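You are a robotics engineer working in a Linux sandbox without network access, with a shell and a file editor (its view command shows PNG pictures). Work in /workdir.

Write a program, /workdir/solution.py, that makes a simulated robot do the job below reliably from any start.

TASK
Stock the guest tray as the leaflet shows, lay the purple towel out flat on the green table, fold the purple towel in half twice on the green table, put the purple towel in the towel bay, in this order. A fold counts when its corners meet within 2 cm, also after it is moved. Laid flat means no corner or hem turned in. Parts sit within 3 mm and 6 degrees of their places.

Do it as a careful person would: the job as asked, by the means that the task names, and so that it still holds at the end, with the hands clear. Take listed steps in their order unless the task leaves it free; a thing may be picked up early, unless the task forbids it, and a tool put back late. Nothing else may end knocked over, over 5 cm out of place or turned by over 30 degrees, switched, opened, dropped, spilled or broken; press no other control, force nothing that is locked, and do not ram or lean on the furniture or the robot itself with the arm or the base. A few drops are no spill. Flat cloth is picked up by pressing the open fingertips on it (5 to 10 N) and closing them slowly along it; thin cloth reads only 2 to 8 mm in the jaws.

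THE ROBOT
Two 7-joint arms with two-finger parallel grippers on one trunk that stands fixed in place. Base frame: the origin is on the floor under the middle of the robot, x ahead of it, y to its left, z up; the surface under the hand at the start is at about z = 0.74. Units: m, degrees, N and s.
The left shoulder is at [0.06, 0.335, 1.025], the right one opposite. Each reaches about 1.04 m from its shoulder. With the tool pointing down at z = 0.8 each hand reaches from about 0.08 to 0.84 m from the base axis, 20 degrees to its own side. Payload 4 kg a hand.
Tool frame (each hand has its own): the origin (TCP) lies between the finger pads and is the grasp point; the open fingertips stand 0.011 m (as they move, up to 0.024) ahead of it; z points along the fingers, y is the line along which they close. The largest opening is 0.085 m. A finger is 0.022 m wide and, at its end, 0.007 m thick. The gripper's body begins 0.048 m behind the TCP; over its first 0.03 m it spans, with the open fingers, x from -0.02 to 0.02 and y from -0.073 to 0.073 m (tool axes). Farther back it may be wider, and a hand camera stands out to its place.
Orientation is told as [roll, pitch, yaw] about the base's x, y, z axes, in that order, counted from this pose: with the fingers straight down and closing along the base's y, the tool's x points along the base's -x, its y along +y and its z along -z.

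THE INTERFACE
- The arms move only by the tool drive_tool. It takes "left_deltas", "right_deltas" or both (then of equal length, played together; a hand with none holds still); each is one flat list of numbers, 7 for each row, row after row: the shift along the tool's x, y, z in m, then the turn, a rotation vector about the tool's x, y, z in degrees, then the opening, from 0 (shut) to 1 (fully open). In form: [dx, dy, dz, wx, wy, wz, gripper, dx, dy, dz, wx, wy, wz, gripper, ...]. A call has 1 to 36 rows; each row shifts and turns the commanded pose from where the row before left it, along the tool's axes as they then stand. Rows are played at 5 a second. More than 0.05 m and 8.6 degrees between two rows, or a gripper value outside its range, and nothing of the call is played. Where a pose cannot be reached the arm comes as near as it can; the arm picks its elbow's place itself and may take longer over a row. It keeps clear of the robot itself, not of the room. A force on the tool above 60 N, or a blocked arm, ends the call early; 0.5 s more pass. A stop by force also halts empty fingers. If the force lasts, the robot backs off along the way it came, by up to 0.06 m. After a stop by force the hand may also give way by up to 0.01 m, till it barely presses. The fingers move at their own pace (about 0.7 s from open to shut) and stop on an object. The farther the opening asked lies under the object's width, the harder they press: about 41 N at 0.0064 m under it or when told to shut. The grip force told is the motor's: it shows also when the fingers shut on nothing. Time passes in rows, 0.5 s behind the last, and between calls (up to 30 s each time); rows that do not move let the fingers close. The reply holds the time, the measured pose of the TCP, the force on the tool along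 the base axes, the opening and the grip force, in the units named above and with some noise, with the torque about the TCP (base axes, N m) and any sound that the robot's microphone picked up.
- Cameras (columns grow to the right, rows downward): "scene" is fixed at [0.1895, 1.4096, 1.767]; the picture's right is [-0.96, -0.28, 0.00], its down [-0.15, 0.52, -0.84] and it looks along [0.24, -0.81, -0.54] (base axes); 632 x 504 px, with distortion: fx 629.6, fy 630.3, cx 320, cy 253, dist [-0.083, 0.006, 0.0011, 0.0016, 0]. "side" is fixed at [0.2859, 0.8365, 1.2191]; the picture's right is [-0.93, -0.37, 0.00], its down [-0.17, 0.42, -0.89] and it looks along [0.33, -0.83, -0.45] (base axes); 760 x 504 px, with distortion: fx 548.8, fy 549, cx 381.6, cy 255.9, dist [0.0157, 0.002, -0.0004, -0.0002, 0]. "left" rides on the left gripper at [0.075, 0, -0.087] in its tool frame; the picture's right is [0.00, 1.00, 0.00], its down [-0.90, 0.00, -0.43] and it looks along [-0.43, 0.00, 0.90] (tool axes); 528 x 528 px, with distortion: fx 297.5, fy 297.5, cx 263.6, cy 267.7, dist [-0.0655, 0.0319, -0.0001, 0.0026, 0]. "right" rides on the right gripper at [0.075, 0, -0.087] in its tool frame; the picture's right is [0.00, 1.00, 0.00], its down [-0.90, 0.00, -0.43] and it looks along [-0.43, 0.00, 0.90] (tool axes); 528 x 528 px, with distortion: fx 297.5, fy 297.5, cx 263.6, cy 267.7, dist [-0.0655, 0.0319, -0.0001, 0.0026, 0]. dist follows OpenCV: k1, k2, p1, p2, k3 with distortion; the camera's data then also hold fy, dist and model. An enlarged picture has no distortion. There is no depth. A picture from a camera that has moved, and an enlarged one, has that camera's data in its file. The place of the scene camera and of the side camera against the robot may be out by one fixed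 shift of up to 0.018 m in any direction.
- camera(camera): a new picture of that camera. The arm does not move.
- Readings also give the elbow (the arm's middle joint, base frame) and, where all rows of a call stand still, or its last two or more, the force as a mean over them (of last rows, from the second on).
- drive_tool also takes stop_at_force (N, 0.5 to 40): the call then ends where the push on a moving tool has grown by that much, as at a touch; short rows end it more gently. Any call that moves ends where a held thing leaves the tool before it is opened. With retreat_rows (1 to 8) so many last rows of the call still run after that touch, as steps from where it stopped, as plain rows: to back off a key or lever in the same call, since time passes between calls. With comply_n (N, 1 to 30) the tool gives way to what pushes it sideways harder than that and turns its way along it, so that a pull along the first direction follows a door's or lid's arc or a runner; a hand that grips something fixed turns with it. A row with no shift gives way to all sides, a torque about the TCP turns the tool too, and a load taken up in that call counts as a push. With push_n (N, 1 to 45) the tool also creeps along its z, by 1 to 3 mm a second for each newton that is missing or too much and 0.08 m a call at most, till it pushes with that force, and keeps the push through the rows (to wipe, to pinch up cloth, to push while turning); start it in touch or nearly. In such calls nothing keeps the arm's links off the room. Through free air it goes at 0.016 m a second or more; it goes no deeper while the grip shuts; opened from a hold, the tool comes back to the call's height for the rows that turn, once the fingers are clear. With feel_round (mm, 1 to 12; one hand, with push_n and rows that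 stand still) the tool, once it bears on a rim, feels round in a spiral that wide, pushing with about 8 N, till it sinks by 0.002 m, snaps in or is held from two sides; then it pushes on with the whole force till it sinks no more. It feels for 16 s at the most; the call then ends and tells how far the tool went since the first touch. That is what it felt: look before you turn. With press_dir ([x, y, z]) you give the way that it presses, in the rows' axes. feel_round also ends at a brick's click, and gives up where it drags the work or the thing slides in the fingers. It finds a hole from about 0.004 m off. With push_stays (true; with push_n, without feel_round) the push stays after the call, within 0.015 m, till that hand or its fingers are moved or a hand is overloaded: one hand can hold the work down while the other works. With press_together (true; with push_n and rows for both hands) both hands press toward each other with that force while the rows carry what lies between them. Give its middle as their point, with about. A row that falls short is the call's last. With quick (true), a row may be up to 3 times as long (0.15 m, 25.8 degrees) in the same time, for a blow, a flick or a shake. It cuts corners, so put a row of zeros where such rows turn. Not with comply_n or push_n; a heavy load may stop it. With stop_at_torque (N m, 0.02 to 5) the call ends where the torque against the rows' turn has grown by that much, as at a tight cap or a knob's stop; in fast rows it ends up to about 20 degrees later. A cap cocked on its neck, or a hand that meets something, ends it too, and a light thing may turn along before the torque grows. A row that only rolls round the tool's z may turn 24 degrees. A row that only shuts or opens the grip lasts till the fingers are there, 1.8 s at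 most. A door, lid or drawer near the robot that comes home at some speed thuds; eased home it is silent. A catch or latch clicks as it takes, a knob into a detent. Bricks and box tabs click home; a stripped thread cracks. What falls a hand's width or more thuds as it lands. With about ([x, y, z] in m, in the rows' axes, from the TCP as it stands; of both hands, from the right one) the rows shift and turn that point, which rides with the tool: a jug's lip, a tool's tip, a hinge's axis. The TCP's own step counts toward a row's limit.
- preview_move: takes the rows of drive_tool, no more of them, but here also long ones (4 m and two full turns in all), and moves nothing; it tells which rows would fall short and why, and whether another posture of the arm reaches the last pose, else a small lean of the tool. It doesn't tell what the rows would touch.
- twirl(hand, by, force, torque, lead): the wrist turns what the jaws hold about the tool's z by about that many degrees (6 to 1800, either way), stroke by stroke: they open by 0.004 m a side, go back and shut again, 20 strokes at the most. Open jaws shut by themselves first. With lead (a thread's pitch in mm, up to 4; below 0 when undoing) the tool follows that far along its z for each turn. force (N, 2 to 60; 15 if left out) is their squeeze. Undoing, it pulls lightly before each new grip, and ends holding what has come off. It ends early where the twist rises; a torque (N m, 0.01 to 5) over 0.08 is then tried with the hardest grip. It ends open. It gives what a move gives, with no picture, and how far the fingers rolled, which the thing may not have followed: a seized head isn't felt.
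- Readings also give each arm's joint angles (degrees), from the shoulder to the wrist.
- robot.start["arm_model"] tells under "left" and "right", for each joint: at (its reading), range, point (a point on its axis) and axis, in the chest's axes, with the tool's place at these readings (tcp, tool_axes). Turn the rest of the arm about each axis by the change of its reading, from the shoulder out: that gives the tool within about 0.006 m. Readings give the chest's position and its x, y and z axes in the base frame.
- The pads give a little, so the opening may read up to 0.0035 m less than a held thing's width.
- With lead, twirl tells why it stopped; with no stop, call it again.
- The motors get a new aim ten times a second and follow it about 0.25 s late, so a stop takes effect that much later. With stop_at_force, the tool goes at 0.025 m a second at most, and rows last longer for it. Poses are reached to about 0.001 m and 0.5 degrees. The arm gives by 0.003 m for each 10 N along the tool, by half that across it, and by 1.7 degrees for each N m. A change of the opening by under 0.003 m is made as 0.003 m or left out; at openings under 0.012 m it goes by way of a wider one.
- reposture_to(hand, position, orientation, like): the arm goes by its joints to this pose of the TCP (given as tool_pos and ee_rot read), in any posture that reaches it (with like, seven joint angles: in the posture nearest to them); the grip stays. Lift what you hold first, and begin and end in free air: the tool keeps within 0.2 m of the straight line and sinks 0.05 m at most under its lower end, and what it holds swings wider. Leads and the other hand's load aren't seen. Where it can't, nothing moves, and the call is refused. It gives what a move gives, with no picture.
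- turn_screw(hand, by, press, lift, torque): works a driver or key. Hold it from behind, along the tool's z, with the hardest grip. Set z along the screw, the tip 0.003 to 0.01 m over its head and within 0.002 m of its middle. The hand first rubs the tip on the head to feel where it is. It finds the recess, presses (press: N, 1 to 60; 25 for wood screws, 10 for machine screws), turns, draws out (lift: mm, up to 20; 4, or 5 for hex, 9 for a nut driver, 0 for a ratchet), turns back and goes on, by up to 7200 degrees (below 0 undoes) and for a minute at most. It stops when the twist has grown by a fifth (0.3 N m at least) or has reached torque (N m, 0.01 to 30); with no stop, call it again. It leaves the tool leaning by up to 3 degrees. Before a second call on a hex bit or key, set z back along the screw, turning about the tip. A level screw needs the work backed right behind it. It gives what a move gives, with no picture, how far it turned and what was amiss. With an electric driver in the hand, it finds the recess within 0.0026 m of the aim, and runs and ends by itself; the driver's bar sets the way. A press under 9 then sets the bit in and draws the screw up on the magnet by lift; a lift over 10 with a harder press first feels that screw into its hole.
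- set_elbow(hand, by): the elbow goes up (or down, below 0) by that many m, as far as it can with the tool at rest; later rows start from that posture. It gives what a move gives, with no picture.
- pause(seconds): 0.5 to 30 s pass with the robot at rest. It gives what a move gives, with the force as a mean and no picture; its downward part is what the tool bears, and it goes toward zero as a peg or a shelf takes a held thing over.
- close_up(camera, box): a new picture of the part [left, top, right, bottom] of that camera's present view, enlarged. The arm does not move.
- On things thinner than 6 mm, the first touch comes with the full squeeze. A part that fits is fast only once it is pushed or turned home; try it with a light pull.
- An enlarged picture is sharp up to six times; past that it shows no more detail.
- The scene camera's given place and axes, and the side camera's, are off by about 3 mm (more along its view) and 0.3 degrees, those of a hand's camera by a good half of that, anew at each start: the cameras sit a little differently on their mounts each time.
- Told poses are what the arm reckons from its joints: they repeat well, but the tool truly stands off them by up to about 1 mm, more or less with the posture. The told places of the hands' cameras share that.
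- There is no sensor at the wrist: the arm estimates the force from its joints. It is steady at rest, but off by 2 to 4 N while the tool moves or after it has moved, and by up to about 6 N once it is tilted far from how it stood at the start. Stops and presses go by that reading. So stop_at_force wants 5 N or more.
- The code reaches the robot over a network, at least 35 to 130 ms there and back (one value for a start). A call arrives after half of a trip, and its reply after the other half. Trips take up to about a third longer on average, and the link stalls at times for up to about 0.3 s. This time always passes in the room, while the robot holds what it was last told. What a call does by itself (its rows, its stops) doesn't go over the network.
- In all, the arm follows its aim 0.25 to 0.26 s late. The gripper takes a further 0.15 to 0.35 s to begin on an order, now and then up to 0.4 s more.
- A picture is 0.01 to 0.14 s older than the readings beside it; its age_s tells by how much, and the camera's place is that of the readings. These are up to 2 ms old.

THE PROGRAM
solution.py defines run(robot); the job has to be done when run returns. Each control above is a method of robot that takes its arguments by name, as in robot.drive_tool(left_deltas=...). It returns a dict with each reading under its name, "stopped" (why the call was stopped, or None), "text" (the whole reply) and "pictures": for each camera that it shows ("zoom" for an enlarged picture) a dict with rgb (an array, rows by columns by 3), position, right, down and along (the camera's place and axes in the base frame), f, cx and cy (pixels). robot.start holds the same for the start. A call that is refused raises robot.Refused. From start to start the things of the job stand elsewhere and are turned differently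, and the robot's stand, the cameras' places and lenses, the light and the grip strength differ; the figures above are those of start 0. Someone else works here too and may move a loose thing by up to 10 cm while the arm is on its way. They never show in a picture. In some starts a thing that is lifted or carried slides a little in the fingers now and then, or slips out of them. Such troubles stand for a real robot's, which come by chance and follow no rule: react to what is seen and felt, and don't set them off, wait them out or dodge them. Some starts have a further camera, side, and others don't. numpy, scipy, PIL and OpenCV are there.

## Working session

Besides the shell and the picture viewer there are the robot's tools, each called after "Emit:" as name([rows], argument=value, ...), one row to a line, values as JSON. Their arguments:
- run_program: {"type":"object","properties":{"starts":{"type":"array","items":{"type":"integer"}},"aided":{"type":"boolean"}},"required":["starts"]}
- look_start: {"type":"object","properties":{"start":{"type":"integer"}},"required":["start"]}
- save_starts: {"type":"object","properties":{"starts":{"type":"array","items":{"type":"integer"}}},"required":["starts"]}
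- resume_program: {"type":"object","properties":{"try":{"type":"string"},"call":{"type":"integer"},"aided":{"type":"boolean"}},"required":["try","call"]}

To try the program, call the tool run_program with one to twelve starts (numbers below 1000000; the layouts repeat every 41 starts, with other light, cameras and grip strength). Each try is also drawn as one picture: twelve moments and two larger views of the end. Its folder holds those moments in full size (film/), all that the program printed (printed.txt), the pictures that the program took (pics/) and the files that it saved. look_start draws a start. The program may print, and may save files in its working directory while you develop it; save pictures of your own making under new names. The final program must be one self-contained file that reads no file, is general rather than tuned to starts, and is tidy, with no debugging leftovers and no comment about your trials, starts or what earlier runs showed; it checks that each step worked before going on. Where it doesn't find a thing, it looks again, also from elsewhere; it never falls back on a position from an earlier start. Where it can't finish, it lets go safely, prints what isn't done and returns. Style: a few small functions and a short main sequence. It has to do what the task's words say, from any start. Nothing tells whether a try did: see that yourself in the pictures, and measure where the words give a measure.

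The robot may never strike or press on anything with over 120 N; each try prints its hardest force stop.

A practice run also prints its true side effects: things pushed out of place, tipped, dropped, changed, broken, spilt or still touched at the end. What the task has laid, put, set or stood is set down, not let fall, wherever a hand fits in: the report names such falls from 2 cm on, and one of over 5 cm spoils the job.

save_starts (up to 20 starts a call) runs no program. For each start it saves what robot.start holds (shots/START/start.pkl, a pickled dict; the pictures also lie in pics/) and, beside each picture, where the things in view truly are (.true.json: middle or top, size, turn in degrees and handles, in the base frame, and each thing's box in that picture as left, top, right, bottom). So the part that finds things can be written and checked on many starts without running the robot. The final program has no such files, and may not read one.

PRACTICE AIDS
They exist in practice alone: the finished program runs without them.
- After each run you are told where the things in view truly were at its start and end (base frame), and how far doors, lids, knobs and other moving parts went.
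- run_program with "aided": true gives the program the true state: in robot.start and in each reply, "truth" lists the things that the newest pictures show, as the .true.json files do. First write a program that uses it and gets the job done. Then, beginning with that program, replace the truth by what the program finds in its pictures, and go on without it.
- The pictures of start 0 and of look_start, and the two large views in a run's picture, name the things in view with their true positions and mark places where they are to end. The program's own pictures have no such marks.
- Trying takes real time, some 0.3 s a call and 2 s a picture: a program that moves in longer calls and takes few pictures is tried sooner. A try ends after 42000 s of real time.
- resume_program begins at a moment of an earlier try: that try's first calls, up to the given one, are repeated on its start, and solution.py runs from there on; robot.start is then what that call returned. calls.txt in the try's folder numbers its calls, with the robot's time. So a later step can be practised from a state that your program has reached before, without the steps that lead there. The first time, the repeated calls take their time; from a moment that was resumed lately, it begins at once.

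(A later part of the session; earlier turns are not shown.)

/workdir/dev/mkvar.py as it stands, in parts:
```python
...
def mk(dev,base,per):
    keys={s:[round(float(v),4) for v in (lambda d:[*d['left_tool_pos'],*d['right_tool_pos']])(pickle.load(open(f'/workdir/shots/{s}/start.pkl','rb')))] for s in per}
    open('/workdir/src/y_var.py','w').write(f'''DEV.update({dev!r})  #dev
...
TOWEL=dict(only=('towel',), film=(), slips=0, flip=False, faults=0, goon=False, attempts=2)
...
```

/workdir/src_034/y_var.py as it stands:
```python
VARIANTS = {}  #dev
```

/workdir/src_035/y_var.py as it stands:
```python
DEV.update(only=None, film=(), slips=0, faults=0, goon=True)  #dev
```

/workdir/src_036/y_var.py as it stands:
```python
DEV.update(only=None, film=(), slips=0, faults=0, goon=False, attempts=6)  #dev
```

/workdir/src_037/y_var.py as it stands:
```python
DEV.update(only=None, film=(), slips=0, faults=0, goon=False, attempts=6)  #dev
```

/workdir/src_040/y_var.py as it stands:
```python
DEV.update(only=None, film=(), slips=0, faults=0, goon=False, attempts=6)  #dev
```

```bash
cd /workdir; cat src/h_towel.py
```

```text
# ---------------------------------------------------------------- the towel

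SIDE, LAYER = 0.317, 0.006
BITE = 0.05  # how far the jaws are open when they come down on an edge
OUTSIDE = 0.004  # how far outside an edge the outer finger comes down
FLAP = 0.045  # how far a pinched edge unrolls when it is let go
SKEWS = (0.016, 0.001)  # how far the left and the right corner are led to the right in the first fold
EXTRA_LEANS = sorted((max(along, -2 * along) + 3 * abs(across), along, across)
                     for along in range(-30, 41, 5) for across in range(-18, 19, 6))
PACKET = Shape([prism(175, 100, 0, 0, 120)], [], None, 180)  # the folded towel, hanging from the jaws


@dataclass
class Outline:
    """The towel from above. Its corners run far left, near left, near right, far right."""
    corners: np.ndarray
    area: float
    rim: np.ndarray

    @property
    def middle(self):
        return self.corners.mean(0)

    @property
    def lengths(self):
        return np.linalg.norm(self.corners - np.roll(self.corners, -1, axis=0), axis=1)

    def ends(self, side):
        return self.corners[side % 4], self.corners[(side + 1) % 4]

    def outward(self, side):
        first, last = self.ends(side)
        return np.cross(unit(last - first), Z)

    def edge(self, point, outward):
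        """How far out the towel reaches on a finger's breadth, along the line through a point."""
        near = self.rim[abs((self.rim - point) @ np.cross(Z, outward)) < 0.011]
        return point + outward * ((near - point) @ outward).max()

    def shown_in(self, view, height):
        """Whether the towel still ends here, as far as the view tells."""
        inward = 0.012 * unit(self.middle - self.rim)
        inside, outside = self.rim + Z * height + inward, self.rim + Z * height - inward
        purple = view.coloured(TOWEL_COLOUR)
        agree = (sample(purple, view.project(inside)) - sample(purple, view.project(outside)))[view.sees(inside) & view.sees(outside)]
        note('shown', len(agree), round(float(agree.mean()), 2))  #dev
        return agree.sum() >= 0.6 * len(agree)

    def measures(self, depth, width, tolerance):
        """Whether it is a full rectangle of this size."""
        diagonals = np.linalg.norm(self.corners[:2] - self.corners[2:], axis=1)
        return (abs(self.lengths - (depth, width, depth, width)).max() < tolerance and np.ptp(diagonals) < 2 * tolerance
                and abs(self.area - depth * width) < tolerance * (depth + width))


LEFT, NEAR, RIGHT, FAR = range(4)


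@dataclass
class Pinch:
    """One hand's hold on an edge of the towel: the outer finger comes down beside it, the inner one on it."""
    hand: Hand
    edge: np.ndarray
    outward: np.ndarray
    sense: int  # on which side the hand's camera is
    width: float
    layers: int = 1

    def tool(self, tips, outward=None, tilt=0):
        """The pose with the shut fingertips at this point."""
        outward = self.outward if outward is None else outward
        return backed(tool_pose(tips, heading(outward) + 90 * self.sense, np.cross(Z, outward) * tilt), tip_ahead(0))

    @property
    def flap(self):
        """How much of the towel comes into the jaws."""
        return self.width - OUTSIDE

    def closing(self, width):
        """The pose at this opening with the inner finger on its spot and the outer one low over the table."""
        tilt = np.radians(5 * self.layers)
        tilt = min(tilt, 0.003 * self.layers / max(width, 0.001))
        inner = self.edge - self.outward * self.flap + Z * (0.0035 * self.layers)
        middle = inner + (self.outward * np.cos(tilt) - Z * np.sin(tilt)) * width / 2
        return backed(self.tool(middle, tilt=np.degrees(tilt)), tip_ahead(width) - tip_ahead(0))

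    @property
    def start(self):
        return self.closing(self.width)


def sharpened(corner, neighbours, rim):
    """Where the two edges meet that run from a rounded corner toward its neighbours."""
    normals, offsets = [], []
    for neighbour in neighbours:
        along = unit(neighbour - corner)
        ahead, aside = (rim - corner) @ along, (rim - corner) @ (-along[1], along[0])
        near = rim[(0.008 < ahead) & (ahead < 0.045) & (abs(aside) < 0.007)]
        if len(near) < 10:
            return corner
        normals.append(np.linalg.svd(near - near.mean(0))[2][1])
        offsets.append(normals[-1] @ near.mean(0))
    meeting = np.linalg.lstsq(normals, offsets, rcond=None)[0]
    return meeting if distance(meeting, corner) < 0.008 else corner


def trace(scene, views, height):
    """The outline, in these views, of the towel with its edges at this height."""
    steps = np.arange(-0.3, 0.3, 0.001)
    points = GRID[scene.towel].mean(0) + steps[:, None, None] * X + steps[:, None] * Y + height * Z
    patch = largest(overhead(views, [view.coloured(TOWEL_COLOUR) for view in views], points) > 0.6)
    if patch.sum() < 5000:
        raise Trouble('the towel is not to be seen')
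    patch = ndimage.binary_fill_holes(patch)
    rim = points[ndimage.binary_dilation(patch) & ~patch][:, :2]
    hull = cv2.approxPolyDP(cv2.convexHull(np.float32(rim)), 0.001, True)[:, 0]
    rough = np.array(max(itertools.combinations(hull, 4), key=lambda four: cv2.contourArea(np.array(four))), float)
    rough = np.roll(rough, -rough.sum(1).argmax(), axis=0)
    corners = [sharpened(rough[i], rough[[i - 1, i - 3]], rim) for i in range(4)]
    return Outline(np.insert(corners, 2, TABLE, axis=1), patch.sum() * 1e-6, np.insert(rim, 2, TABLE, axis=1))


def look_at_towel(scene, layers):
    """Look down on the towel with both cameras."""
    for _ in range(2):
        if not scene.towel.any():
            raise Trouble('the towel is not to be seen')
        middle = GRID[scene.towel].mean(0)
        for hand in scene.arms.hands:
            over = tool_pose(flat(middle) + (0, 0.145 * hand.side, 1.06), 90 * hand.side)
            travel(scene, hand, within_reach(hand, over), JAWS)
        scene.arms.play()
        views = [scene.look(hand) for hand in scene.arms.hands]
        scene.map_table(views)
        if scene.towel.any() and distance(GRID[scene.towel].mean(0), middle) < 0.06:
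            break
    outline = trace(scene, views, LAYER * layers)
    tnote('look', outline, views)  #dev
    return outline


def together(goals, stride=0.02):
    """Queue straight moves that the hands begin and end together."""
    rows = max(len(hand.path(hand.aim, hand.yaw, goal, stride)[0]) for hand, goal in goals.items())
    for hand, goal in goals.items():
        hand.go(goal, rows=rows)


def take(scene, pinches, outline=None):
    """Press the open fingertips down, and draw the outer finger in while the inner one holds still."""
    for pinch in pinches:
        travel(scene, pinch.hand, backed(pinch.start, 0.06), pinch.width)
    scene.arms.play()
    for pinch in pinches:
        pinch.hand.arrive()
    if outline and not outline.shown_in(scene.look(pinch.hand), LAYER * pinch.layers):
        raise Trouble('the towel is no longer where it was')
    together({pinch.hand: moved(pinch.start, 0.002 * Z) for pinch in pinches})
    scene.arms.play()
    for pinch in pinches:
        widths = pinch.width * np.clip(np.arange(13, -4, -1) / 11, 0, 1)
        offset = pinch.hand.aim @ inverse(pinch.start)
        for leading, width in zip(widths[1:], widths):
            pinch.hand.step(offset @ pinch.closing((leading + width) / 2), width)
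    scene.arms.play(push_n=7)
    tnote('pinched', [(p.hand.name, p.hand.reading('width'), 'G%.1f' % p.hand.reading('grip_force'), p.hand.reading('force'), np.round(p.hand.aim[:3, 3], 4), round((p.edge - place(p.hand.aim, 0.024 * Z)) @ p.outward, 4), p.hand.reading('joint angles')) for p in pinches])  #dev
    if not all(min(0.0026 * pinch.layers, 0.008) < pinch.hand.reading('width') < 0.012 + 0.003 * pinch.layers for pinch in pinches):
        raise Trouble('the fingers missed the towel')


def let_go(scene, hands, *strokes):
    """Open the jaws in strokes, each a shift of the hands and an opening, and rise."""
    for hand in hands:
        for shift, width in strokes:
            start, opening = hand.aim, max(hand.opening, hand.reading('width'))
            for part in (1 / 4, 2 / 4, 3 / 4, 1, 1):
                hand.step(within_reach(hand, moved(start, shift * part)), opening + (width - opening) * part)
        for rise, stride in ((0.03, 0.01), (0.05, 0.025)):
            hand.go(within_reach(hand, moved(hand.aim, rise * Z)), stride=stride)
    scene.arms.play()
    tnote('let go')  #dev


def unroll(scene, hands, onward):
    """Let go of an edge that has been turned over: it is curled up in the jaws, and has to unroll onward."""
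    let_go(scene, hands, (-0.018 * onward, 0.043), (0.045 * onward + 0.004 * Z, 0.06))


def hem_pinches(scene, outline, side, insets, width):
    """Both hands' holds on the near or far hem, so far from its left and right end."""
    ends = sorted(outline.ends(side), key=lambda corner: -corner[1])
    along, outward = unit(ends[0] - ends[1]), outline.outward(side)
    return [Pinch(hand, outline.edge(end - along * inset * hand.side, outward), outward, hand.side * int(np.sign(outward[0])), width)
            for hand, end, inset in zip(scene.arms.hands, ends, insets)]


def flat_spot(scene):
    """The pose of the square of table where the spread towel has most room and both hands reach it."""
    free = scene.table
    for thing in (scene.tray, scene.board, scene.leaflet):
        free = free & ~thing.covers(GRID)
    room = np.minimum(ndimage.distance_transform_edt(free) * CELL, 0.035)
    room += 0.1 * np.minimum(ndimage.distance_transform_edt(~scene.tray.covers(GRID)) * CELL, 0.1)
    middles, best = GRID[::2, ::2].reshape(-1, 3), (-np.inf, None)
    square = np.array([turn(Z, yaw) @ (0.5, at, 0) for yaw in range(0, 360, 90) for at in np.arange(-0.5, 0.5, 0.1)]) * SIDE
    for yaw in range(-20, 21, 5):
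        worth = on_grid(room, middles[:, None] + square @ turn(Z, yaw).T).min(1) - 1e-4 * abs(yaw) - 0.02 * middles[:, 0]
        for hand in scene.arms.hands:
            far, near = (np.linalg.norm(flat(middles + turn(Z, yaw) @ (ahead, 0.13 * hand.side, 0) - hand.shoulder), axis=1)
                         for ahead in (0.14, -0.12))
            worth -= np.maximum(far - 0.7, 0) + np.maximum(0.29 - near, 0)
        best = max(best, (worth.max(), pose(middles[worth.argmax()], turn(Z, yaw))), key=by_score)
    note('flat spot', round(best[0], 4), show(best[1]))  #dev
    return best[1]


def draw_out(scene, outline, lift):
    """Take the near hem with both hands and draw the towel out over the table, if need be after lifting it clear."""
    spot, insets = flat_spot(scene), (0.02, 0.02) if lift else (0.06, 0.016)
    pinches = hem_pinches(scene, outline, NEAR, insets, BITE if lift else 0.047)
    take(scene, pinches)
    span = min(distance(pinches[0].edge, pinches[1].edge) + 0.01, SIDE - sum(insets) - 0.004)
    hanging = SIDE - BITE

    def carry(back, height, stride):
        tips = [(SIDE / 2 - back, (insets[1] - insets[0] + span * hand.side) / 2, height) for hand in scene.arms.hands]
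        together({pinch.hand: within_reach(pinch.hand, pinch.tool(place(spot, tip), -spot[:3, 0], 90 * max(height - 0.03, 0)))
                  for pinch, tip in zip(pinches, tips)}, stride)

    together({pinch.hand: moved(pinch.hand.aim, 0.02 * Z) for pinch in pinches}, 0.01)
    if lift:
        carry(SIDE / 2 - place(inverse(spot), outline.middle)[0], hanging + 0.03, 0.025)
        carry(-0.015, hanging + 0.03, 0.025)
        carry(-0.015, hanging + 0.01, 0.025)
        carry(hanging - 0.025, 0.03, 0.02)
    carry(hanging, 0.03, 0.012)
    carry(hanging, 0.015, 0.012)
    scene.arms.play()
    tnote('laid')  #dev
    let_go(scene, scene.arms.hands, (0 * Z, 0.05))


def lay_flat(scene):
    """Draw the towel out till it lies flat, and tell its outline."""
    for attempt in range(5):
        outline = look_at_towel(scene, 1)
        if outline.measures(SIDE, SIDE, 0.018):
            return outline
        draw_out(scene, outline, lift=attempt > 0)
    raise Trouble('the towel does not lie flat')


def turn_over(scene, pinches, targets, height):
    """Carry the pinched edge in an arc, till the fingertips stand over the targets at this height."""
    starts = [place(pinch.hand.aim, tip_ahead(0) * Z) for pinch in pinches]
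    for angle in np.linspace(0, np.pi, 17)[1:]:
        part, rise = (1 - np.cos(angle)) / 2, Z * (0.105 * np.sin(angle) + height)
        together({pinch.hand: pinch.tool(start + ((target - start) * part + rise) * angle / np.pi)
                  for pinch, start, target in zip(pinches, starts, targets)}, 0.04)
    scene.arms.play()
    tnote('turned')  #dev


def fold_toward(scene):
    """The first fold, once the towel lies flat: both hands lay the far hem on the near one.

    The upper layer goes a little to the right, since it gains on the lower one in the second fold.
    """
    outline = lay_flat(scene)
    scene.hem = outline.ends(NEAR)
    pinches = hem_pinches(scene, outline, FAR, (0.016, 0.016), BITE)
    take(scene, pinches, outline)
    onward = outline.outward(NEAR)
    right = np.cross(Z, onward)
    targets = [corner - onward * FLAP + right * (0.016 * hand.side + skew)
               for hand, corner, skew in zip(scene.arms.hands, outline.ends(NEAR), SKEWS)]
    turn_over(scene, pinches, targets, 0.022)
    unroll(scene, scene.arms.hands, onward)


def ease(obstacles, pinch, tools):
    """How well a hand gets to these poses: clear of everything, and well within its reach."""
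    points = hand_points(round(1000 * pinch.width))
    gap = min(min(obstacles.gaps(place(tool, points))[1:], default=1) for tool in tools)
    _, spans, _, _, windings = zip(*map(pinch.hand.posture, tools))
    strain = 0.1 * max(max(spans) - 0.66, 0) + 1e-4 * max(np.abs(windings).max() - 120, 0)
    return min(gap, 0.02) - strain - sum(not pinch.hand.reaches(tool) for tool in tools)


def near_corners(outline, hem):
    """Where the near corners of the folded strip lie, going by its outline and by where the lower hem lay before."""
    if max(np.linalg.norm(outline.rim - corner, axis=1).min() for corner in hem) > 0.018:
        hem = outline.ends(NEAR)
    leftward = unit(hem[0] - hem[1])
    onward = np.cross(Z, leftward)
    for corner, outward in zip(hem, (leftward, -leftward)):
        overhang = (outline.edge(corner - 0.025 * outward, onward) - corner) @ onward
        yield outline.edge(corner - 0.022 * onward, outward) + onward * (0.022 + min(overhang, overhang / 2))


def fold_across(scene):
    """The second fold: one hand lays the left end on the right one, so that the near corners meet."""
    outline = look_at_towel(scene, 2)
    if not outline.measures(SIDE / 2, SIDE, 0.04):
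        raise Trouble('the towel is not folded in half')
    left, right = near_corners(outline, scene.hem)
    outward = unit(left - right)
    onward = np.cross(Z, outward)
    edge = outline.edge(left - onward * 0.067, outward)
    target = edge - outward * ((2 * edge - left - right) @ outward - FLAP + 0.008) - onward * 0.002
    options = [Pinch(hand, edge, outward, sense, BITE, 2) for hand in scene.arms.hands for sense in (1, -1)]
    obstacles = Obstacles(scene)
    pinch = max(options, key=lambda option: ease(obstacles, option, [option.start, option.tool(target + 0.03 * Z)]))
    note('AIM', mm([left, right, edge, target]), pinch.hand.name, pinch.sense)  #dev
    park(scene, pinch.hand.other)
    take(scene, [pinch], outline)
    turn_over(scene, [pinch], [target], 0.034)
    unroll(scene, [pinch.hand], -outward)


def laying(pinch, outline, tips, outward, lifting=False):
    """The poses that lay the hanging towel down till the fingertips are over a point, and what their leans cost."""
    hanging = (pinch.edge - outline.edge(pinch.edge, -pinch.outward)) @ pinch.outward - pinch.flap
    first, last = (0, [(-0.03, 0, 0.045, 10, 0), (0, 0, 0.025, 10, 0)]) if lifting else (VAR['first'], VAR['last'])
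    stations = [(-hanging, first, hanging + 0.05, 10, 0), (-hanging, first, hanging + 0.02, 10, 0), *last]
    yaw, way, cost = heading(outward) + 90 * pinch.sense, [], 0
    for ahead, aside, height, outward_lean, side_lean in stations:
        for awkwardness, along, across in EXTRA_LEANS:
            lean = (outward_lean + along) * np.cross(Z, outward) + (side_lean + across) * outward
            tool = backed(tool_pose(tips + outward * ahead + np.cross(Z, outward) * aside + Z * height, yaw, lean), tip_ahead(0))
            if pinch.hand.reaches(tool):
                break
        way.append(tool)
        cost += (5 if outward_lean < 0 else 1) * awkwardness
    return way, cost


def plan_stowing(scene, outline):
    """The best hold on the folded towel's open end, the way it then points in the bay, and the poses that lay it there.

    At the last the hand leans back over the towel, which lifts the lowest corners so that they fall with the others.
    """
    hand, obstacles = scene.arms.right, Obstacles(scene)
    outward = unit(np.mean(outline.ends(RIGHT), axis=0) - np.mean(outline.ends(LEFT), axis=0))
    edge = outline.edge(outline.middle + VAR['offset'] * outline.outward(NEAR), outward)
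    options = []
    for sense, quarter in itertools.product((1, -1), range(4)):
        pinch = Pinch(hand, edge, outward, sense, VAR['bite'], 4)
        tips = (edge - outward * (pinch.flap - 0.003) - outline.middle) @ turn(Z, heading(outward))
        laid = scene.bay @ pose(rotation=turn(Z, 90 * quarter))
        way, leaning = laying(pinch, outline, place(laid, tips), laid[:3, 0])
        turning = abs(hand.unwound(way[0]) - hand.unwound(pinch.start))
        options.append((ease(obstacles, pinch, [pinch.start, *way]) - 2e-5 * turning - 5e-5 * leaning, pinch, laid[:3, 0], way))
    note('stow options', [round(float(o[0]), 4) for o in options], [np.int32(yaw_and_lean(t)[1] @ pose(rotation=turn(Z, heading(max(options, key=by_score)[2])))[:3, :2]).tolist() for t in max(options, key=by_score)[3]])  #dev
    return max(options, key=by_score)[1:]


def lies_in_bay(scene):
    """Look down on the bay, find the tray again, and tell whether the towel lies within the bay's walls."""
    hand, middle = scene.arms.right, scene.bay[:3, 3]
    travel(scene, hand, within_reach(hand, tool_pose(middle + 0.28 * Z, heading(middle - hand.shoulder))), JAWS).arrive()
    view = scene.look(hand)
    sight_tray(scene, view, BAY)
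    if sample(view.coloured(TOWEL_COLOUR), view.project(place(scene.bay, loop(150, 150, 40, 15)))).mean() < 0.3:
        return False
    scene.map_table([view])
    outline = trace(scene, [view], 0.02)
    tnote('stowed', outline, [view])  #dev
    note('in bay', mm(place(inverse(scene.bay), outline.rim).min(0)), mm(place(inverse(scene.bay), outline.rim).max(0)))  #dev
    if abs(place(inverse(scene.bay), outline.rim)).max() > 0.106:
        raise Trouble('the towel lies over the wall of the bay')
    return True


def stow(scene):
    """Take the folded towel by its open end, which keeps the layers together, and lay it into the bay spine first."""
    hand = scene.arms.right
    if VAR.get('plan'): trial(scene)  #dev
    if lies_in_bay(scene):
        return
    outline = look_at_towel(scene, 4)
    if not outline.measures(SIDE / 2, SIDE / 2, 0.035):
        raise Trouble('the towel is not folded in half twice')
    pinch, onward, way = plan_stowing(scene, outline)
    park(scene, hand.other)
    take(scene, [pinch], outline)
    for tool in laying(pinch, outline, pinch.edge - pinch.outward * pinch.flap, pinch.outward, True)[0][::-1]:
        hand.go(tool, stride=0.018)
    hand.play()
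    tnote('lifted')  #dev
    hand.load, hand.held, scene.towel = Thing('towel', PACKET), np.eye(4), np.zeros_like(scene.towel)
    travel(scene, hand, way[0]).play()
    tnote('over')  #dev
    for tool in way[1:]:
        hand.go(tool, stride=0.015)
    hand.play()
    tnote('in', (hand.reading('width'), hand.reading('grip_force'), hand.reading('force')))  #dev
    hand.load = None
    let_go(scene, [hand], ((0.032 - hand.reading('width') / 2) * onward + 0.005 * Z, 0.06))
    note('bay', show(scene.bay), 'outward', np.round(onward, 2))  #dev
    if not lies_in_bay(scene):
        raise Trouble('the towel has not reached the bay')
```

```bash
cd /workdir; cat src/y_trial.py src/y_dev.py src/z_main.py; cat dev/tx.py dev/rp.py dev/fb.py dev/zr.py; ls runs | tail -20
```

```text
def true_corners():  #dev
    return mm([t for t in DEV.get('truth') or [] if t['name'] == 'purple towel' and 'own_corners' in t][0]['own_corners'])  #dev
def trial(scene):  #dev
    hand = scene.arms.right; base = dict(VAR); plan = VAR['plan']; base['plan'] = VAR['plan'] = []  #dev
    for i, name in enumerate(plan):  #dev
        VAR.clear(); VAR.update(base); VAR.update(base['kinds'][name])  #dev
        if i == len(plan) - 1: return note('BAYKIND', name)  #dev
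        outline = look_at_towel(scene, 4); before = true_corners()  #dev
        if not outline.measures(SIDE / 2, SIDE / 2, 0.06): return  #dev
        outward = right = unit(np.mean(outline.ends(RIGHT), axis=0) - np.mean(outline.ends(LEFT), axis=0))  #dev
        edge = outline.edge(outline.middle + VAR['offset'] * outline.outward(NEAR), outward); obstacles = Obstacles(scene)  #dev
        pinch = max([Pinch(hand, edge, outward, sense, VAR['bite'], 4) for sense in (1, -1)], key=lambda p: ease(obstacles, p, [p.start]))  #dev
        park(scene, hand.other)  #dev
        take(scene, [pinch]); pinched = true_corners(); width = hand.reading('width')  #dev
        tips = pinch.edge - pinch.outward * pinch.flap  #dev
        for tool in laying(pinch, outline, tips, outward, True)[0][::-1]: hand.go(tool, stride=0.018)  #dev
        for tool in laying(pinch, outline, tips + 0.003 * outward, outward)[0][1:]: hand.go(tool, stride=0.015)  #dev
        hand.play(); laid = true_corners(); tnote('in')  #dev
        let_go(scene, [hand], ((0.032 - hand.reading('width') / 2) * outward + 0.005 * Z, 0.06))  #dev
        note('REP', repr((name, np.round(right[:2], 3).tolist(), before, pinched, laid, true_corners(), round(width, 4))))  #dev
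import time, pickle, traceback  #dev
DEV = {'n': 0, 't0': time.time(), 'scene': None, 'last': {}}  #dev
def show(T):  #dev
    return '%s yaw %.1f tilt %.1f' % (np.round(T[:3, 3] * 1000, 1), heading(T[:3, 0]), angle_between(T[:3, 2], Z))  #dev
def note(*a):  #dev
    s = DEV['scene']  #dev
    if s: print('[%d %.0f %.0f]' % (DEV['n'], s.arms.latest['clock'], time.time() - DEV['t0']), *a, file=open('log.txt', 'a'), flush=True)  #dev
def watch(scene):  #dev
    DEV['rng'] = np.random.default_rng(int(abs(sum(scene.arms.latest['left_tool_pos'])) * 1e4)); DEV['scene'] = scene; call = scene.arms.call  #dev
    choose(scene)  #dev
    def spy(control, **k):  #dev
        DEV['n'] += 1; r = call(control, **k)  #dev
        if control == 'camera': DEV['shot'] = r['pictures'][k['camera']]  #dev
        for t in r.get('truth') or []:  #dev
            if 'centre' in t:  #dev
                old = DEV['last'].setdefault(t['name'], []); held = [h.load.name for h in scene.arms.hands if h.load]  #dev
                if old and min(distance(o, t['centre']) for o in old) > 0.01 and not held and DEV['n'] > 3 and 'towel' not in t['name']: note('TRUTH moved', t['name'], t['centre'], t.get('yaw'), t.get('tilt'))  #dev
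                old.append(t['centre'])  #dev
                if 'lid' in t['name'] and t.get('tilt', 0) > 100: DEV['flipped'] = True  #dev
        DEV['truth'] = r.get('truth') or DEV.get('truth'); DEV['all'] = (DEV.get('all', []) + [(DEV['n'], r.get('truth'))] * (control == 'camera'))[-6:]  #dev
        return r  #dev
    scene.arms.call = spy  #dev
def truly(scene, part, frame):  #dev
    m = place(frame, part.shape.middle); ts = [t for t in DEV.get('truth') or [] if 'centre' in t and 'size' in t and abs(t['size'][0] - part.shape.size[0]) < 0.0016 and abs(t['size'][2] - part.shape.size[2]) < 0.002]  #dev
    if not ts: return ''  #dev
    t = min(ts, key=lambda t: distance(m, t['centre'])); return 'TRUE err %s yaw %s tilt %s z %s' % (np.round((m - t['centre']) * 1000, 1), t['yaw'], t['tilt'], t['centre'][2])  #dev
def keep(view, name, items):  #dev
    s = DEV['scene']  #dev
    pickle.dump(dict(truth=DEV.get('truth'), widths={h.name: h.reading('width') for h in s.arms.hands}, rgb=np.uint8(np.clip(view.rgb * 200, 0, 255)), position=view.position, matrix=view.matrix, free=np.packbits(view.free), items=[([k for k, v in globals().items() if v is a][0], b) for a, b in items], held={h.name: h.held for h in s.arms.hands}, tools={h.name: h.measured() for h in s.arms.hands}), open('v%03d_%s.pkl' % (DEV['n'], name.replace(' ', '')), 'wb'))  #dev
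def rel(F, E, axes):  #dev
    return '%s r%s' % (np.round((F[:3, 3] - E[:3, 3]) @ axes * 1000, 1), np.round(rotvec(F[:3, :3] @ E[:3, :3].T) @ axes, 1))  #dev
def dump(scene):  #dev
    pickle.dump(dict(all=DEV.get('all'), latest={k: v for k, v in scene.arms.latest.items() if k != 'pictures'}, things=[(t.name, t.frame, t.lost, getattr(t, 'seated', None)) for t in [scene.tray, scene.board, scene.leaflet, *scene.parts]], holders=[t.frame for t in scene.holders], maps=[np.packbits(m > 0) for m in (scene.table, scene.bare, scene.towel)], mounts={h.name: m for h, m in scene.mounts.items()}, balances={h.name: m for h, m in scene.balances.items()}), open('s%03d.pkl' % DEV['n'], 'wb'))  #dev
def tnote(tag, what=None, views=None):  #dev
    s = DEV['scene']  #dev
    if not s: return  #dev
    if DEV['film'] and not views and (DEV['film'] is True or tag in DEV['film']):  #dev
        p = s.arms.robot.start['pictures']; cam = 'side' if 'side' in p else 'scene'; p = p[cam]  #dev
        low = min(s.arms.hands, key=lambda h: h.aim[2, 3]).aim[:3, 3]; c = np.array([p['right'], p['down'], p['along']]) @ (low - (0, 0, 0.04) - p['position'])  #dev
        u, v, h = p['f'] * c[0] / c[2] + p['cx'], p['f'] * c[1] / c[2] + p['cy'], p['f'] * 0.15 / c[2]; H, W = p['rgb'].shape[:2]  #dev
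        with suppress(Trouble): cv2.imwrite('t%03d_%s.jpg' % (DEV['n'], tag.replace(' ', '')), cv2.resize(s.arms.call('close_up', camera=cam, box=[int(max(0, u - 1.3 * h)), int(max(0, v - h)), int(min(W, u + 1.3 * h)), int(min(H, v + h))])['pictures']['zoom']['rgb'][..., 2::-1], (416, 320), interpolation=cv2.INTER_AREA))  #dev
    if not views and tag in DEV.get('own', ()):  #dev
        h = min(s.arms.hands, key=lambda h: h.aim[2, 3]); cv2.imwrite('t%03d_%s.jpg' % (DEV['n'], tag.replace(' ', '')), s.arms.call('camera', camera=h.name)['pictures'][h.name]['rgb'][:440, :, 2::-1])  #dev
    t = [t for t in DEV.get('truth') or [] if t['name'] == 'purple towel' and 'own_corners' in t]  #dev
    note('TOWEL', tag, *([np.int32(np.round(what.corners[:, :2] * 1000)).tolist(), np.int32(what.lengths * 1000), round(what.area, 4)] if views else [what or '']))  #dev
    if t: note('   true', np.int32(np.round(np.array(t[0]['own_corners']) * 1000)).tolist(), t[0]['lies_open'], t[0]['top_z'])  #dev
    if views: pickle.dump(dict(true=t and t[0]['own_corners'], towel=GRID[s.towel].mean(0), views=[(np.uint8(np.clip(v.rgb * 200, 0, 255)), v.position, v.matrix, np.packbits(v.free)) for v in views]), open('w%03d.pkl' % DEV['n'], 'wb'))  #dev
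    if views:  #dev
        c = what.middle; g = c + np.arange(0.2, -0.2, -0.001)[:, None, None] * X + np.arange(0.2, -0.2, -0.001)[:, None] * Y + 0.01 * Z  #dev
        im = np.uint8(np.clip(overhead(views, [v.rgb * v.free[..., None] for v in views], g[..., None, :].repeat(1, 2)[:, :, 0]) if 0 else sum(sample(v.rgb * v.free[..., None], v.project(g)) for v in views) / np.maximum(sum(v.sees(g) * 1.0 for v in views), 1)[..., None], 0, 1) * 255).copy()  #dev
        px = lambda q: (int(200 - (q[1] - c[1]) * 1000), int(200 - (q[0] - c[0]) * 1000))  #dev
        for q in what.corners: cv2.circle(im, px(q), 3, (255, 255, 0), 1)  #dev
        for q in (t[0]['own_corners'] if t else []): cv2.circle(im, px(q), 2, (255, 0, 0), -1)  #dev
        cv2.imwrite('t%03d_%s.jpg' % (DEV['n'], tag), im[..., ::-1])  #dev
def fault(part):  #dev
    if part.shape in (DISH, LID) and DEV['rng'].random() < DEV['faults'] and not DEV.get(part.name): DEV[part.name] = 1; note('INJECT fault', part.name); return True  #dev
def inject(arms, options):  #dev
    for hand in arms.hands:  #dev
        if DEV.get('fresh') and isinstance(hand.load, Part) and hand.rows:  #dev
            DEV['fresh'] = False; k = int(DEV['rng'].integers(5, 15)); n = DEV.setdefault('slips ' + hand.load.name, [0])  #dev
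            if DEV.get('flip') and hand.load.shape is LID and n[0] < 4 and not DEV.get('flipped') and len(hand.rows) > k + 1 and DEV['rng'].random() < 0.7:  #dev
                n[0] += 1; k = int(DEV['rng'].integers(4, len(hand.rows) - 1)); g = hand.rows[k][6]; rows = hand.rows[:k] + [[0, 0, -0.02, 0, 0, 0, g]] * 2 + [[0, 0, 0, 0, 8.5, 0, g]] * 9 + [[0, 0, 0, 0, 0, 0, 0.9]] * 4 + [[0, 0, 0, 0, -8.5, 0, 0.9]] * 9; hand.opening = 0.9 * JAWS  #dev
                for i in range(0, len(rows), 36): arms.call('drive_tool', **{hand.name + '_deltas': [float(v) for r in rows[i:i + 36] for v in r]})  #dev
                hand.resume(); note('INJECT flip', hand.name, 'row', k, show(hand.aim @ hand.held)); raise Trouble('injected slip')  #dev
            if DEV['rng'].random() < DEV['slips'] and len(hand.rows) > k + 1 and n[0] < 2:  #dev
                n[0] += 1; rows = hand.rows[:k] + [r[:6] + [min(1, r[6] + 0.15)] for r in hand.rows[k:k + 2]]; hand.opening = rows[-1][6] * JAWS  #dev
                arms.call('drive_tool', **{hand.name + '_deltas': [float(v) for r in rows for v in r]}); hand.resume()  #dev
                note('INJECT slip', hand.load.name, 'row', k, show(hand.aim @ hand.held)); raise Trouble('injected slip')  #dev
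def mm(a): return np.int32(np.round(np.array(a) * 1000)).tolist()  #dev


# ---------------------------------------------------------------- the job

def free_hand(scene, hand):
    """Set down whatever the hand holds, and draw the open jaws back."""
    with suppress(Trouble):
        hand.resume()
        hand.arrive()
    for _ in range(2):
        if hand.holds() and isinstance(hand.load, Part):
            with suppress(Trouble):
                put_aside(scene, hand)
                hand.play()
    if hand.holds():
        hand.shift(Z * (TABLE - hand.aim[2, 3]), stride=0.004).play(stop_at_force=6)
    if hand.load:
        hand.load.frame, hand.load.lost, hand.load.fell_at = None, True, hand.aim[:3, 3]
        hand.load = None
    if hand.aim[2, 3] < 1:
        hand.grip(max(hand.reading('width') + PUT_ROOM, 0.025))
        hand.go(within_reach(hand, backed(hand.aim, 0.05)), stride=0.02).play()


def free_hands(scene):
    for hand in scene.arms.hands:
        with suppress(Trouble):
            free_hand(scene, hand)


def persist(scene, attempts, step, *arguments):
    """Do a step; after trouble, free the hands, look at everything afresh and try again."""
    for attempt in range(attempts):
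        try:
            if attempt:
                free_hands(scene)
                scene.survey(scene.tour())
                dump(scene)  #dev
            return step(scene, *arguments)
        except (Trouble, ValueError) as trouble:
            note('Trouble:', repr(trouble) if isinstance(trouble, Trouble) else traceback.format_exc())  #dev
            print(f'Trouble: {trouble}')
    raise Trouble('too many attempts')


def run(robot):
    scene = Scene(Arms(robot))
    watch(scene)  #dev
    steps = [(f'seat the {part.name}', 12, stock, part) for part in scene.parts]
    steps += [('lay the towel flat and fold it', 4, fold_toward), ('fold the towel again', 4, fold_across),
              ('put the towel in the bay', 4, stow)]
    if DEV['only']: steps = [step for step in steps if any(word in step[0] for word in DEV['only'])]  #dev
    steps = [(step[0], min(step[1], DEV['attempts']), *step[2:]) for step in steps]  #dev
    try:
        scene.settle_in()
        dump(scene)  #dev
        while steps:
            persist(scene, *steps[0][1:])
            steps.pop(0)
    except (Trouble, ValueError) as trouble:
        print(f'Stopped ({trouble}). Not done: ' + '; '.join(step[0] for step in steps))
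    free_hands(scene)
    for hand in scene.arms.hands:
        with suppress(Trouble):
            park(scene, hand)
    note('end')  #dev
# towel experiments, one line a try. Offsets in mm (toward near edge, toward open end) from corner C
import sys,re,glob,numpy as np
def events(d):
    T=open(d+'/log.txt').read(); L=T.split('\n'); ev=[]
    for a,b in zip(L,L[1:]):
        m=re.search(r'\[(\d+) .*TOWEL (\w+)',a)
        if m and 'true' in b: ev.append((m.group(2),np.array(eval(re.search(r'true (\[\[.*\]\])',b).group(1)),float),a,int(m.group(1))))
    return T,ev
def rel(q,o,ref=None): return (q[:,:2]-(q[2,:2] if ref is None else ref))@np.array([[o[1],-o[0]],o]).T
def worst(q):
    D=np.linalg.norm(q[:,None]-q[None],axis=-1); return max(D[0,1],D[2,3],D[0,3],D[1,2]),D.max()
s=lambda q,k=(0,1,3):' '.join('%3d,%3d'%tuple(np.round(q[i])) for i in k)
def one(d):
    T,ev=events(d); r=dict(name=d.split('/')[-1].replace('_start','_'),var=(re.findall(r'VAR (.*)',T) or [''])[0].replace("'",'').replace(': ','=').replace('0.0','.0'),draws=sum(e[0]=='laid' for e in ev),trouble=len(re.findall('Trouble:',T)))
    m=re.findall(r'AIM (\[\[.*\]\]) (\w)\w* (\S+)',T); t=[i for i,e in enumerate(ev) if e[0]=='turned']
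    if m and len(t)>1:
        p=np.array(eval(m[-1][0]),float)[:,:2]; o=(p[1]-p[0])/np.linalg.norm(p[1]-p[0]); i=t[-1]; c0=ev[i-2][1]
        r.update(hand=m[-1][1]+m[-1][2],strip=np.vstack([rel(c0,o,c0[1,:2])[:1],rel(c0,o)[3:]]),w=re.findall(r"', ([0-9.]+)",ev[i-1][2])[0])
        mid=(p[2]+p[3]+o*45)/2; r['aim']=rel(np.array([c0[1,:2]-2*o*((c0[1,:2]-mid)@o)+(p[3]-p[2])-o*((p[3]-p[2])@o)]),o,c0[2,:2])[0]
        r['fold']=rel(ev[i+1][1],o); r['z']=ev[i+1][1][:,2]-740
    m=re.findall(r'outward \[(.*)\]',T); st=[e for e in ev if e[0]=='stowed']
    if m and st: r['bay']=rel(st[-1][1],np.array(list(map(float,m[-1].split())))[:2]); r['zb']=st[-1][1][:,2]-745
    return r
def load(runs): return [one(d) for run in runs for d in sorted(glob.glob(f'/workdir/runs/{run}_start*'))]
if __name__=='__main__':
    for r in load(sys.argv[1:]):
        print(r['name'].ljust(7),'d%d T%d'%(r['draws'],r['trouble']),end=' ')
        if 'fold' in r: print(r['hand'].ljust(3),'AB,DC',s(r['strip'],(0,1)),'| aim',s([r['aim']],(0,)),'| ABD',s(r['fold']),'zB%3d'%r['z'][1],'[%2d %2d]'%worst(r['fold']),end=' ')
        if 'bay' in r: print('| bay',s(r['bay']),'zB%3d'%r['zb'][1],'[%2d %2d]'%worst(r['bay']),end=' ')
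        print(r['var'])
# repeats of the stow on the table: change of A,B,D relative to C (near, open end)
from tx import *
import collections
K=collections.defaultdict(list); verbose='-v' in sys.argv
for run in [a for a in sys.argv[1:] if a[0]!='-']:
  for d in sorted(glob.glob(f'/workdir/runs/{run}_start*')):
    for i,l in enumerate(re.findall(r'REP (.*)',open(d+'/log.txt').read())):
        name,o,b,p,la,a,w=eval(l); o=np.array(o); b,p,la,a=[np.array(x,float) for x in (b,p,la,a)]
        K[name].append((d.split('/')[-1].replace('_start','_')+'.%d'%i,rel(b,o),rel(a,o),a[:,2]-740,w,rel(p,o),rel(la,o)))
for name,v in sorted(K.items()):
    ch=np.array([x[2]-x[1] for x in v]); c=ch-ch.mean(1,keepdims=True); dev=c-c.mean(0)
    print('##',name,len(v),'mean',s(ch.mean(0)),'| sd of corners near',np.round(np.sqrt((dev**2).sum(0)/max(len(v)-1,1))[:,0],1),'out',np.round(np.sqrt((dev**2).sum(0)/max(len(v)-1,1))[:,1],1),'rms %.1f'%np.sqrt((c**2).mean()))
    if verbose:
        for x in v: print('  ',x[0].ljust(9),s(x[1]),'| change',s(x[2]-x[1]),'| z',np.int32(x[3]).tolist(),'w%2d'%(x[4]*1000),'[%2d>%2d]'%(worst(x[1])[1],worst(x[2])[1]))
# table packet and bay packet for every start of runs, large
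import sys,glob; sys.path.insert(0,'/workdir/dev')
from common import *
ims=[]
for run in sys.argv[1:]:
  for d in sorted(glob.glob(f'/workdir/runs/{run}_start*')):
    l=sorted(glob.glob(d+'/t*_look.jpg')); s=sorted(glob.glob(d+'/t*_stowed.jpg'))
    for f in l[-1:]+s[-1:]:
        im=cv2.imread(f)[...,::-1]; k=(95 if 'look' in f else 80); im=im[k:400-k,k:400-k]
        im=np.ascontiguousarray(cv2.resize(im,(260,260),interpolation=cv2.INTER_CUBIC)); im=np.uint8(np.clip((im-40.)*1.5,0,255))
        cv2.putText(im,f.split('/')[-2].replace('start',''),(3,14),0,0.5,(255,0,0),2); ims.append(im)
sheet(ims,6,'/workdir/view/a.png')
import glob,re,os,sys
a,b,c=[],[],[]
for d in sorted(glob.glob(f'/workdir/runs/{sys.argv[1]}_start*')):
    n=[int(x) for x in re.findall(r'\[(\d+) [^\]]*\] REP',open(d+'/log.txt').read())]
    looks=sorted(glob.glob(d+'/w*.pkl')); num=lambda f:int(os.path.basename(f)[1:4])
    a+=[[f for f in looks if num(f)<n[0]][-1]]; b+=[[f for f in looks if num(f)>n[0]][0]]; c+=sorted(glob.glob(d+'/t*_stowed.jpg'))[:1]
os.system('python3 /workdir/dev/ts.py 4 '+' '.join(c)+'; cp /workdir/view/a.png /workdir/view/b.png; python3 /workdir/dev/zc.py '+' '.join(a+b))
052_start218
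052_start220
052_start225
052_start229
052_start232
052_start235
053_start12
053_start30
053_start34
053_start36
053_start4
053_start7
053_start8
054_start0
054_start14
054_start2
054_start21
054_start32
054_start38
054_start5
```

```bash
cd /workdir; diff src_052/h_towel.py src/h_towel.py
```

```text
311c311
<     target = edge - outward * ((2 * edge - left - right) @ outward - FLAP + 0.006) - onward * 0.002
---
>     target = edge - outward * ((2 * edge - left - right) @ outward - FLAP + 0.008) - onward * 0.002
322c322
< def laying(pinch, outline, tips, outward, last_lean):
---
> def laying(pinch, outline, tips, outward, lifting=False):
325c325,326
<     stations = [(-hanging, hanging + 0.05, 10, 1), (-hanging, hanging + 0.02, 10, 1), (-0.03, 0.045, 10, 1), (0, 0.025, last_lean, 5)]
---
>     first, last = (0, [(-0.03, 0, 0.045, 10, 0), (0, 0, 0.025, 10, 0)]) if lifting else (VAR['first'], VAR['last'])
>     stations = [(-hanging, first, hanging + 0.05, 10, 0), (-hanging, first, hanging + 0.02, 10, 0), *last]
327c328
<     for ahead, height, outward_lean, weight in stations:
---
>     for ahead, aside, height, outward_lean, side_lean in stations:
329,330c330,331
<             lean = (outward_lean + along) * np.cross(Z, outward) + across * outward
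<             tool = backed(tool_pose(tips + outward * ahead + Z * height, yaw, lean), tip_ahead(0))
---
>             lean = (outward_lean + along) * np.cross(Z, outward) + (side_lean + across) * outward
>             tool = backed(tool_pose(tips + outward * ahead + np.cross(Z, outward) * aside + Z * height, yaw, lean), tip_ahead(0))
334c335
<         cost += weight * awkwardness
---
>         cost += (5 if outward_lean < 0 else 1) * awkwardness
345c346
<     edge = outline.edge(outline.middle + 0.015 * outline.outward(NEAR), outward)
---
>     edge = outline.edge(outline.middle + VAR['offset'] * outline.outward(NEAR), outward)
348c349
<         pinch = Pinch(hand, edge, outward, sense, 0.07, 4)
---
>         pinch = Pinch(hand, edge, outward, sense, VAR['bite'], 4)
351c352
<         way, leaning = laying(pinch, outline, place(laid, tips), laid[:3, 0], -20)
---
>         way, leaning = laying(pinch, outline, place(laid, tips), laid[:3, 0])
377a379
>     if VAR.get('plan'): trial(scene)  #dev
386c388
<     for tool in laying(pinch, outline, pinch.edge - pinch.outward * pinch.flap, pinch.outward, 10)[0][::-1]:
---
>     for tool in laying(pinch, outline, pinch.edge - pinch.outward * pinch.flap, pinch.outward, True)[0][::-1]:
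```

```bash
cd /workdir/dev; cat > e55.py <<'EOF'
from mkvar import *
kinds=dict(e=dict(first=0.025,last=[(-0.03,0.025,0.045,10,0),(-0.005,0.025,0.025,-25,0),(0,0,0.025,-25,0)]),
 j=dict(first=0.015,last=[(-0.03,0.015,0.045,10,0),(-0.005,0.015,0.025,-25,0),(0,-0.01,0.025,-25,0)]),
 g=dict(first=0.015,last=[(-0.03,0.015,0.045,10,0),(-0.005,0.015,0.02,-25,0),(0,-0.02,0.02,-25,0),(0,-0.005,0.025,-25,0)]),
 h=dict(offset=0.02,first=0.015,last=[(-0.03,0.015,0.045,10,0),(-0.005,0.015,0.025,-25,0),(0,-0.008,0.025,-25,0)]))
mk(dict(TOWEL,own=('in',),attempts=1),dict(offset=0.025,bite=0.064,kinds=kinds,**kinds['e']),
   {1:dict(plan=list('j')),6:dict(plan=list('j')),9:dict(plan=list('h')),16:dict(plan=list('h')),17:dict(plan=list('g')),18:dict(plan=list('g')),19:dict(plan=list('e'))})
EOF
python3 e55.py; cat ../src/y_var.py | cut -c1-400
```

```text
2121 solution.py
DEV.update({'only': ('towel',), 'film': (), 'slips': 0, 'flip': False, 'faults': 0, 'goon': False, 'attempts': 1, 'own': ('in',)})  #dev
VAR = {'offset': 0.025, 'bite': 0.064, 'kinds': {'e': {'first': 0.025, 'last': [(-0.03, 0.025, 0.045, 10, 0), (-0.005, 0.025, 0.025, -25, 0), (0, 0, 0.025, -25, 0)]}, 'j': {'first': 0.015, 'last': [(-0.03, 0.015, 0.045, 10, 0), (-0.005, 0.015, 0.025, -25, 0), (0, -0.01, 0.025, -25, 0)]}, 'g': {'first': 0.015, 'last': [(-0.03, 0.015, 0.045, 10, 0), (-0.005, 0.015, 0.02, -25, 0), (0, -0.02, 0.02, -2
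def choose(scene):  #dev
    per, keys = {1: {'plan': ['j']}, 6: {'plan': ['j']}, 9: {'plan': ['h']}, 16: {'plan': ['h']}, 17: {'plan': ['g']}, 18: {'plan': ['g']}, 19: {'plan': ['e']}}, {1: [0.4437, 0.1199, 1.0924, 0.456, -0.2959, 1.0781], 6: [0.5181, 0.1628, 1.0416, 0.4652, -0.2811, 1.0831], 9: [0.5335, 0.1061, 1.0012, 0.4755, -0.3624, 1.0694], 16: [0.4421, 0.3157, 1.0677, 0.4526, -0.0808, 1.0671], 17: [0.449, 0.0984, 1
    here = [*scene.arms.latest['left_tool_pos'], *scene.arms.latest['right_tool_pos']]  #dev
    if per: s = min(keys, key=lambda s: distance(keys[s], here)); VAR.update(per[s]); note('VAR', per[s])  #dev
```

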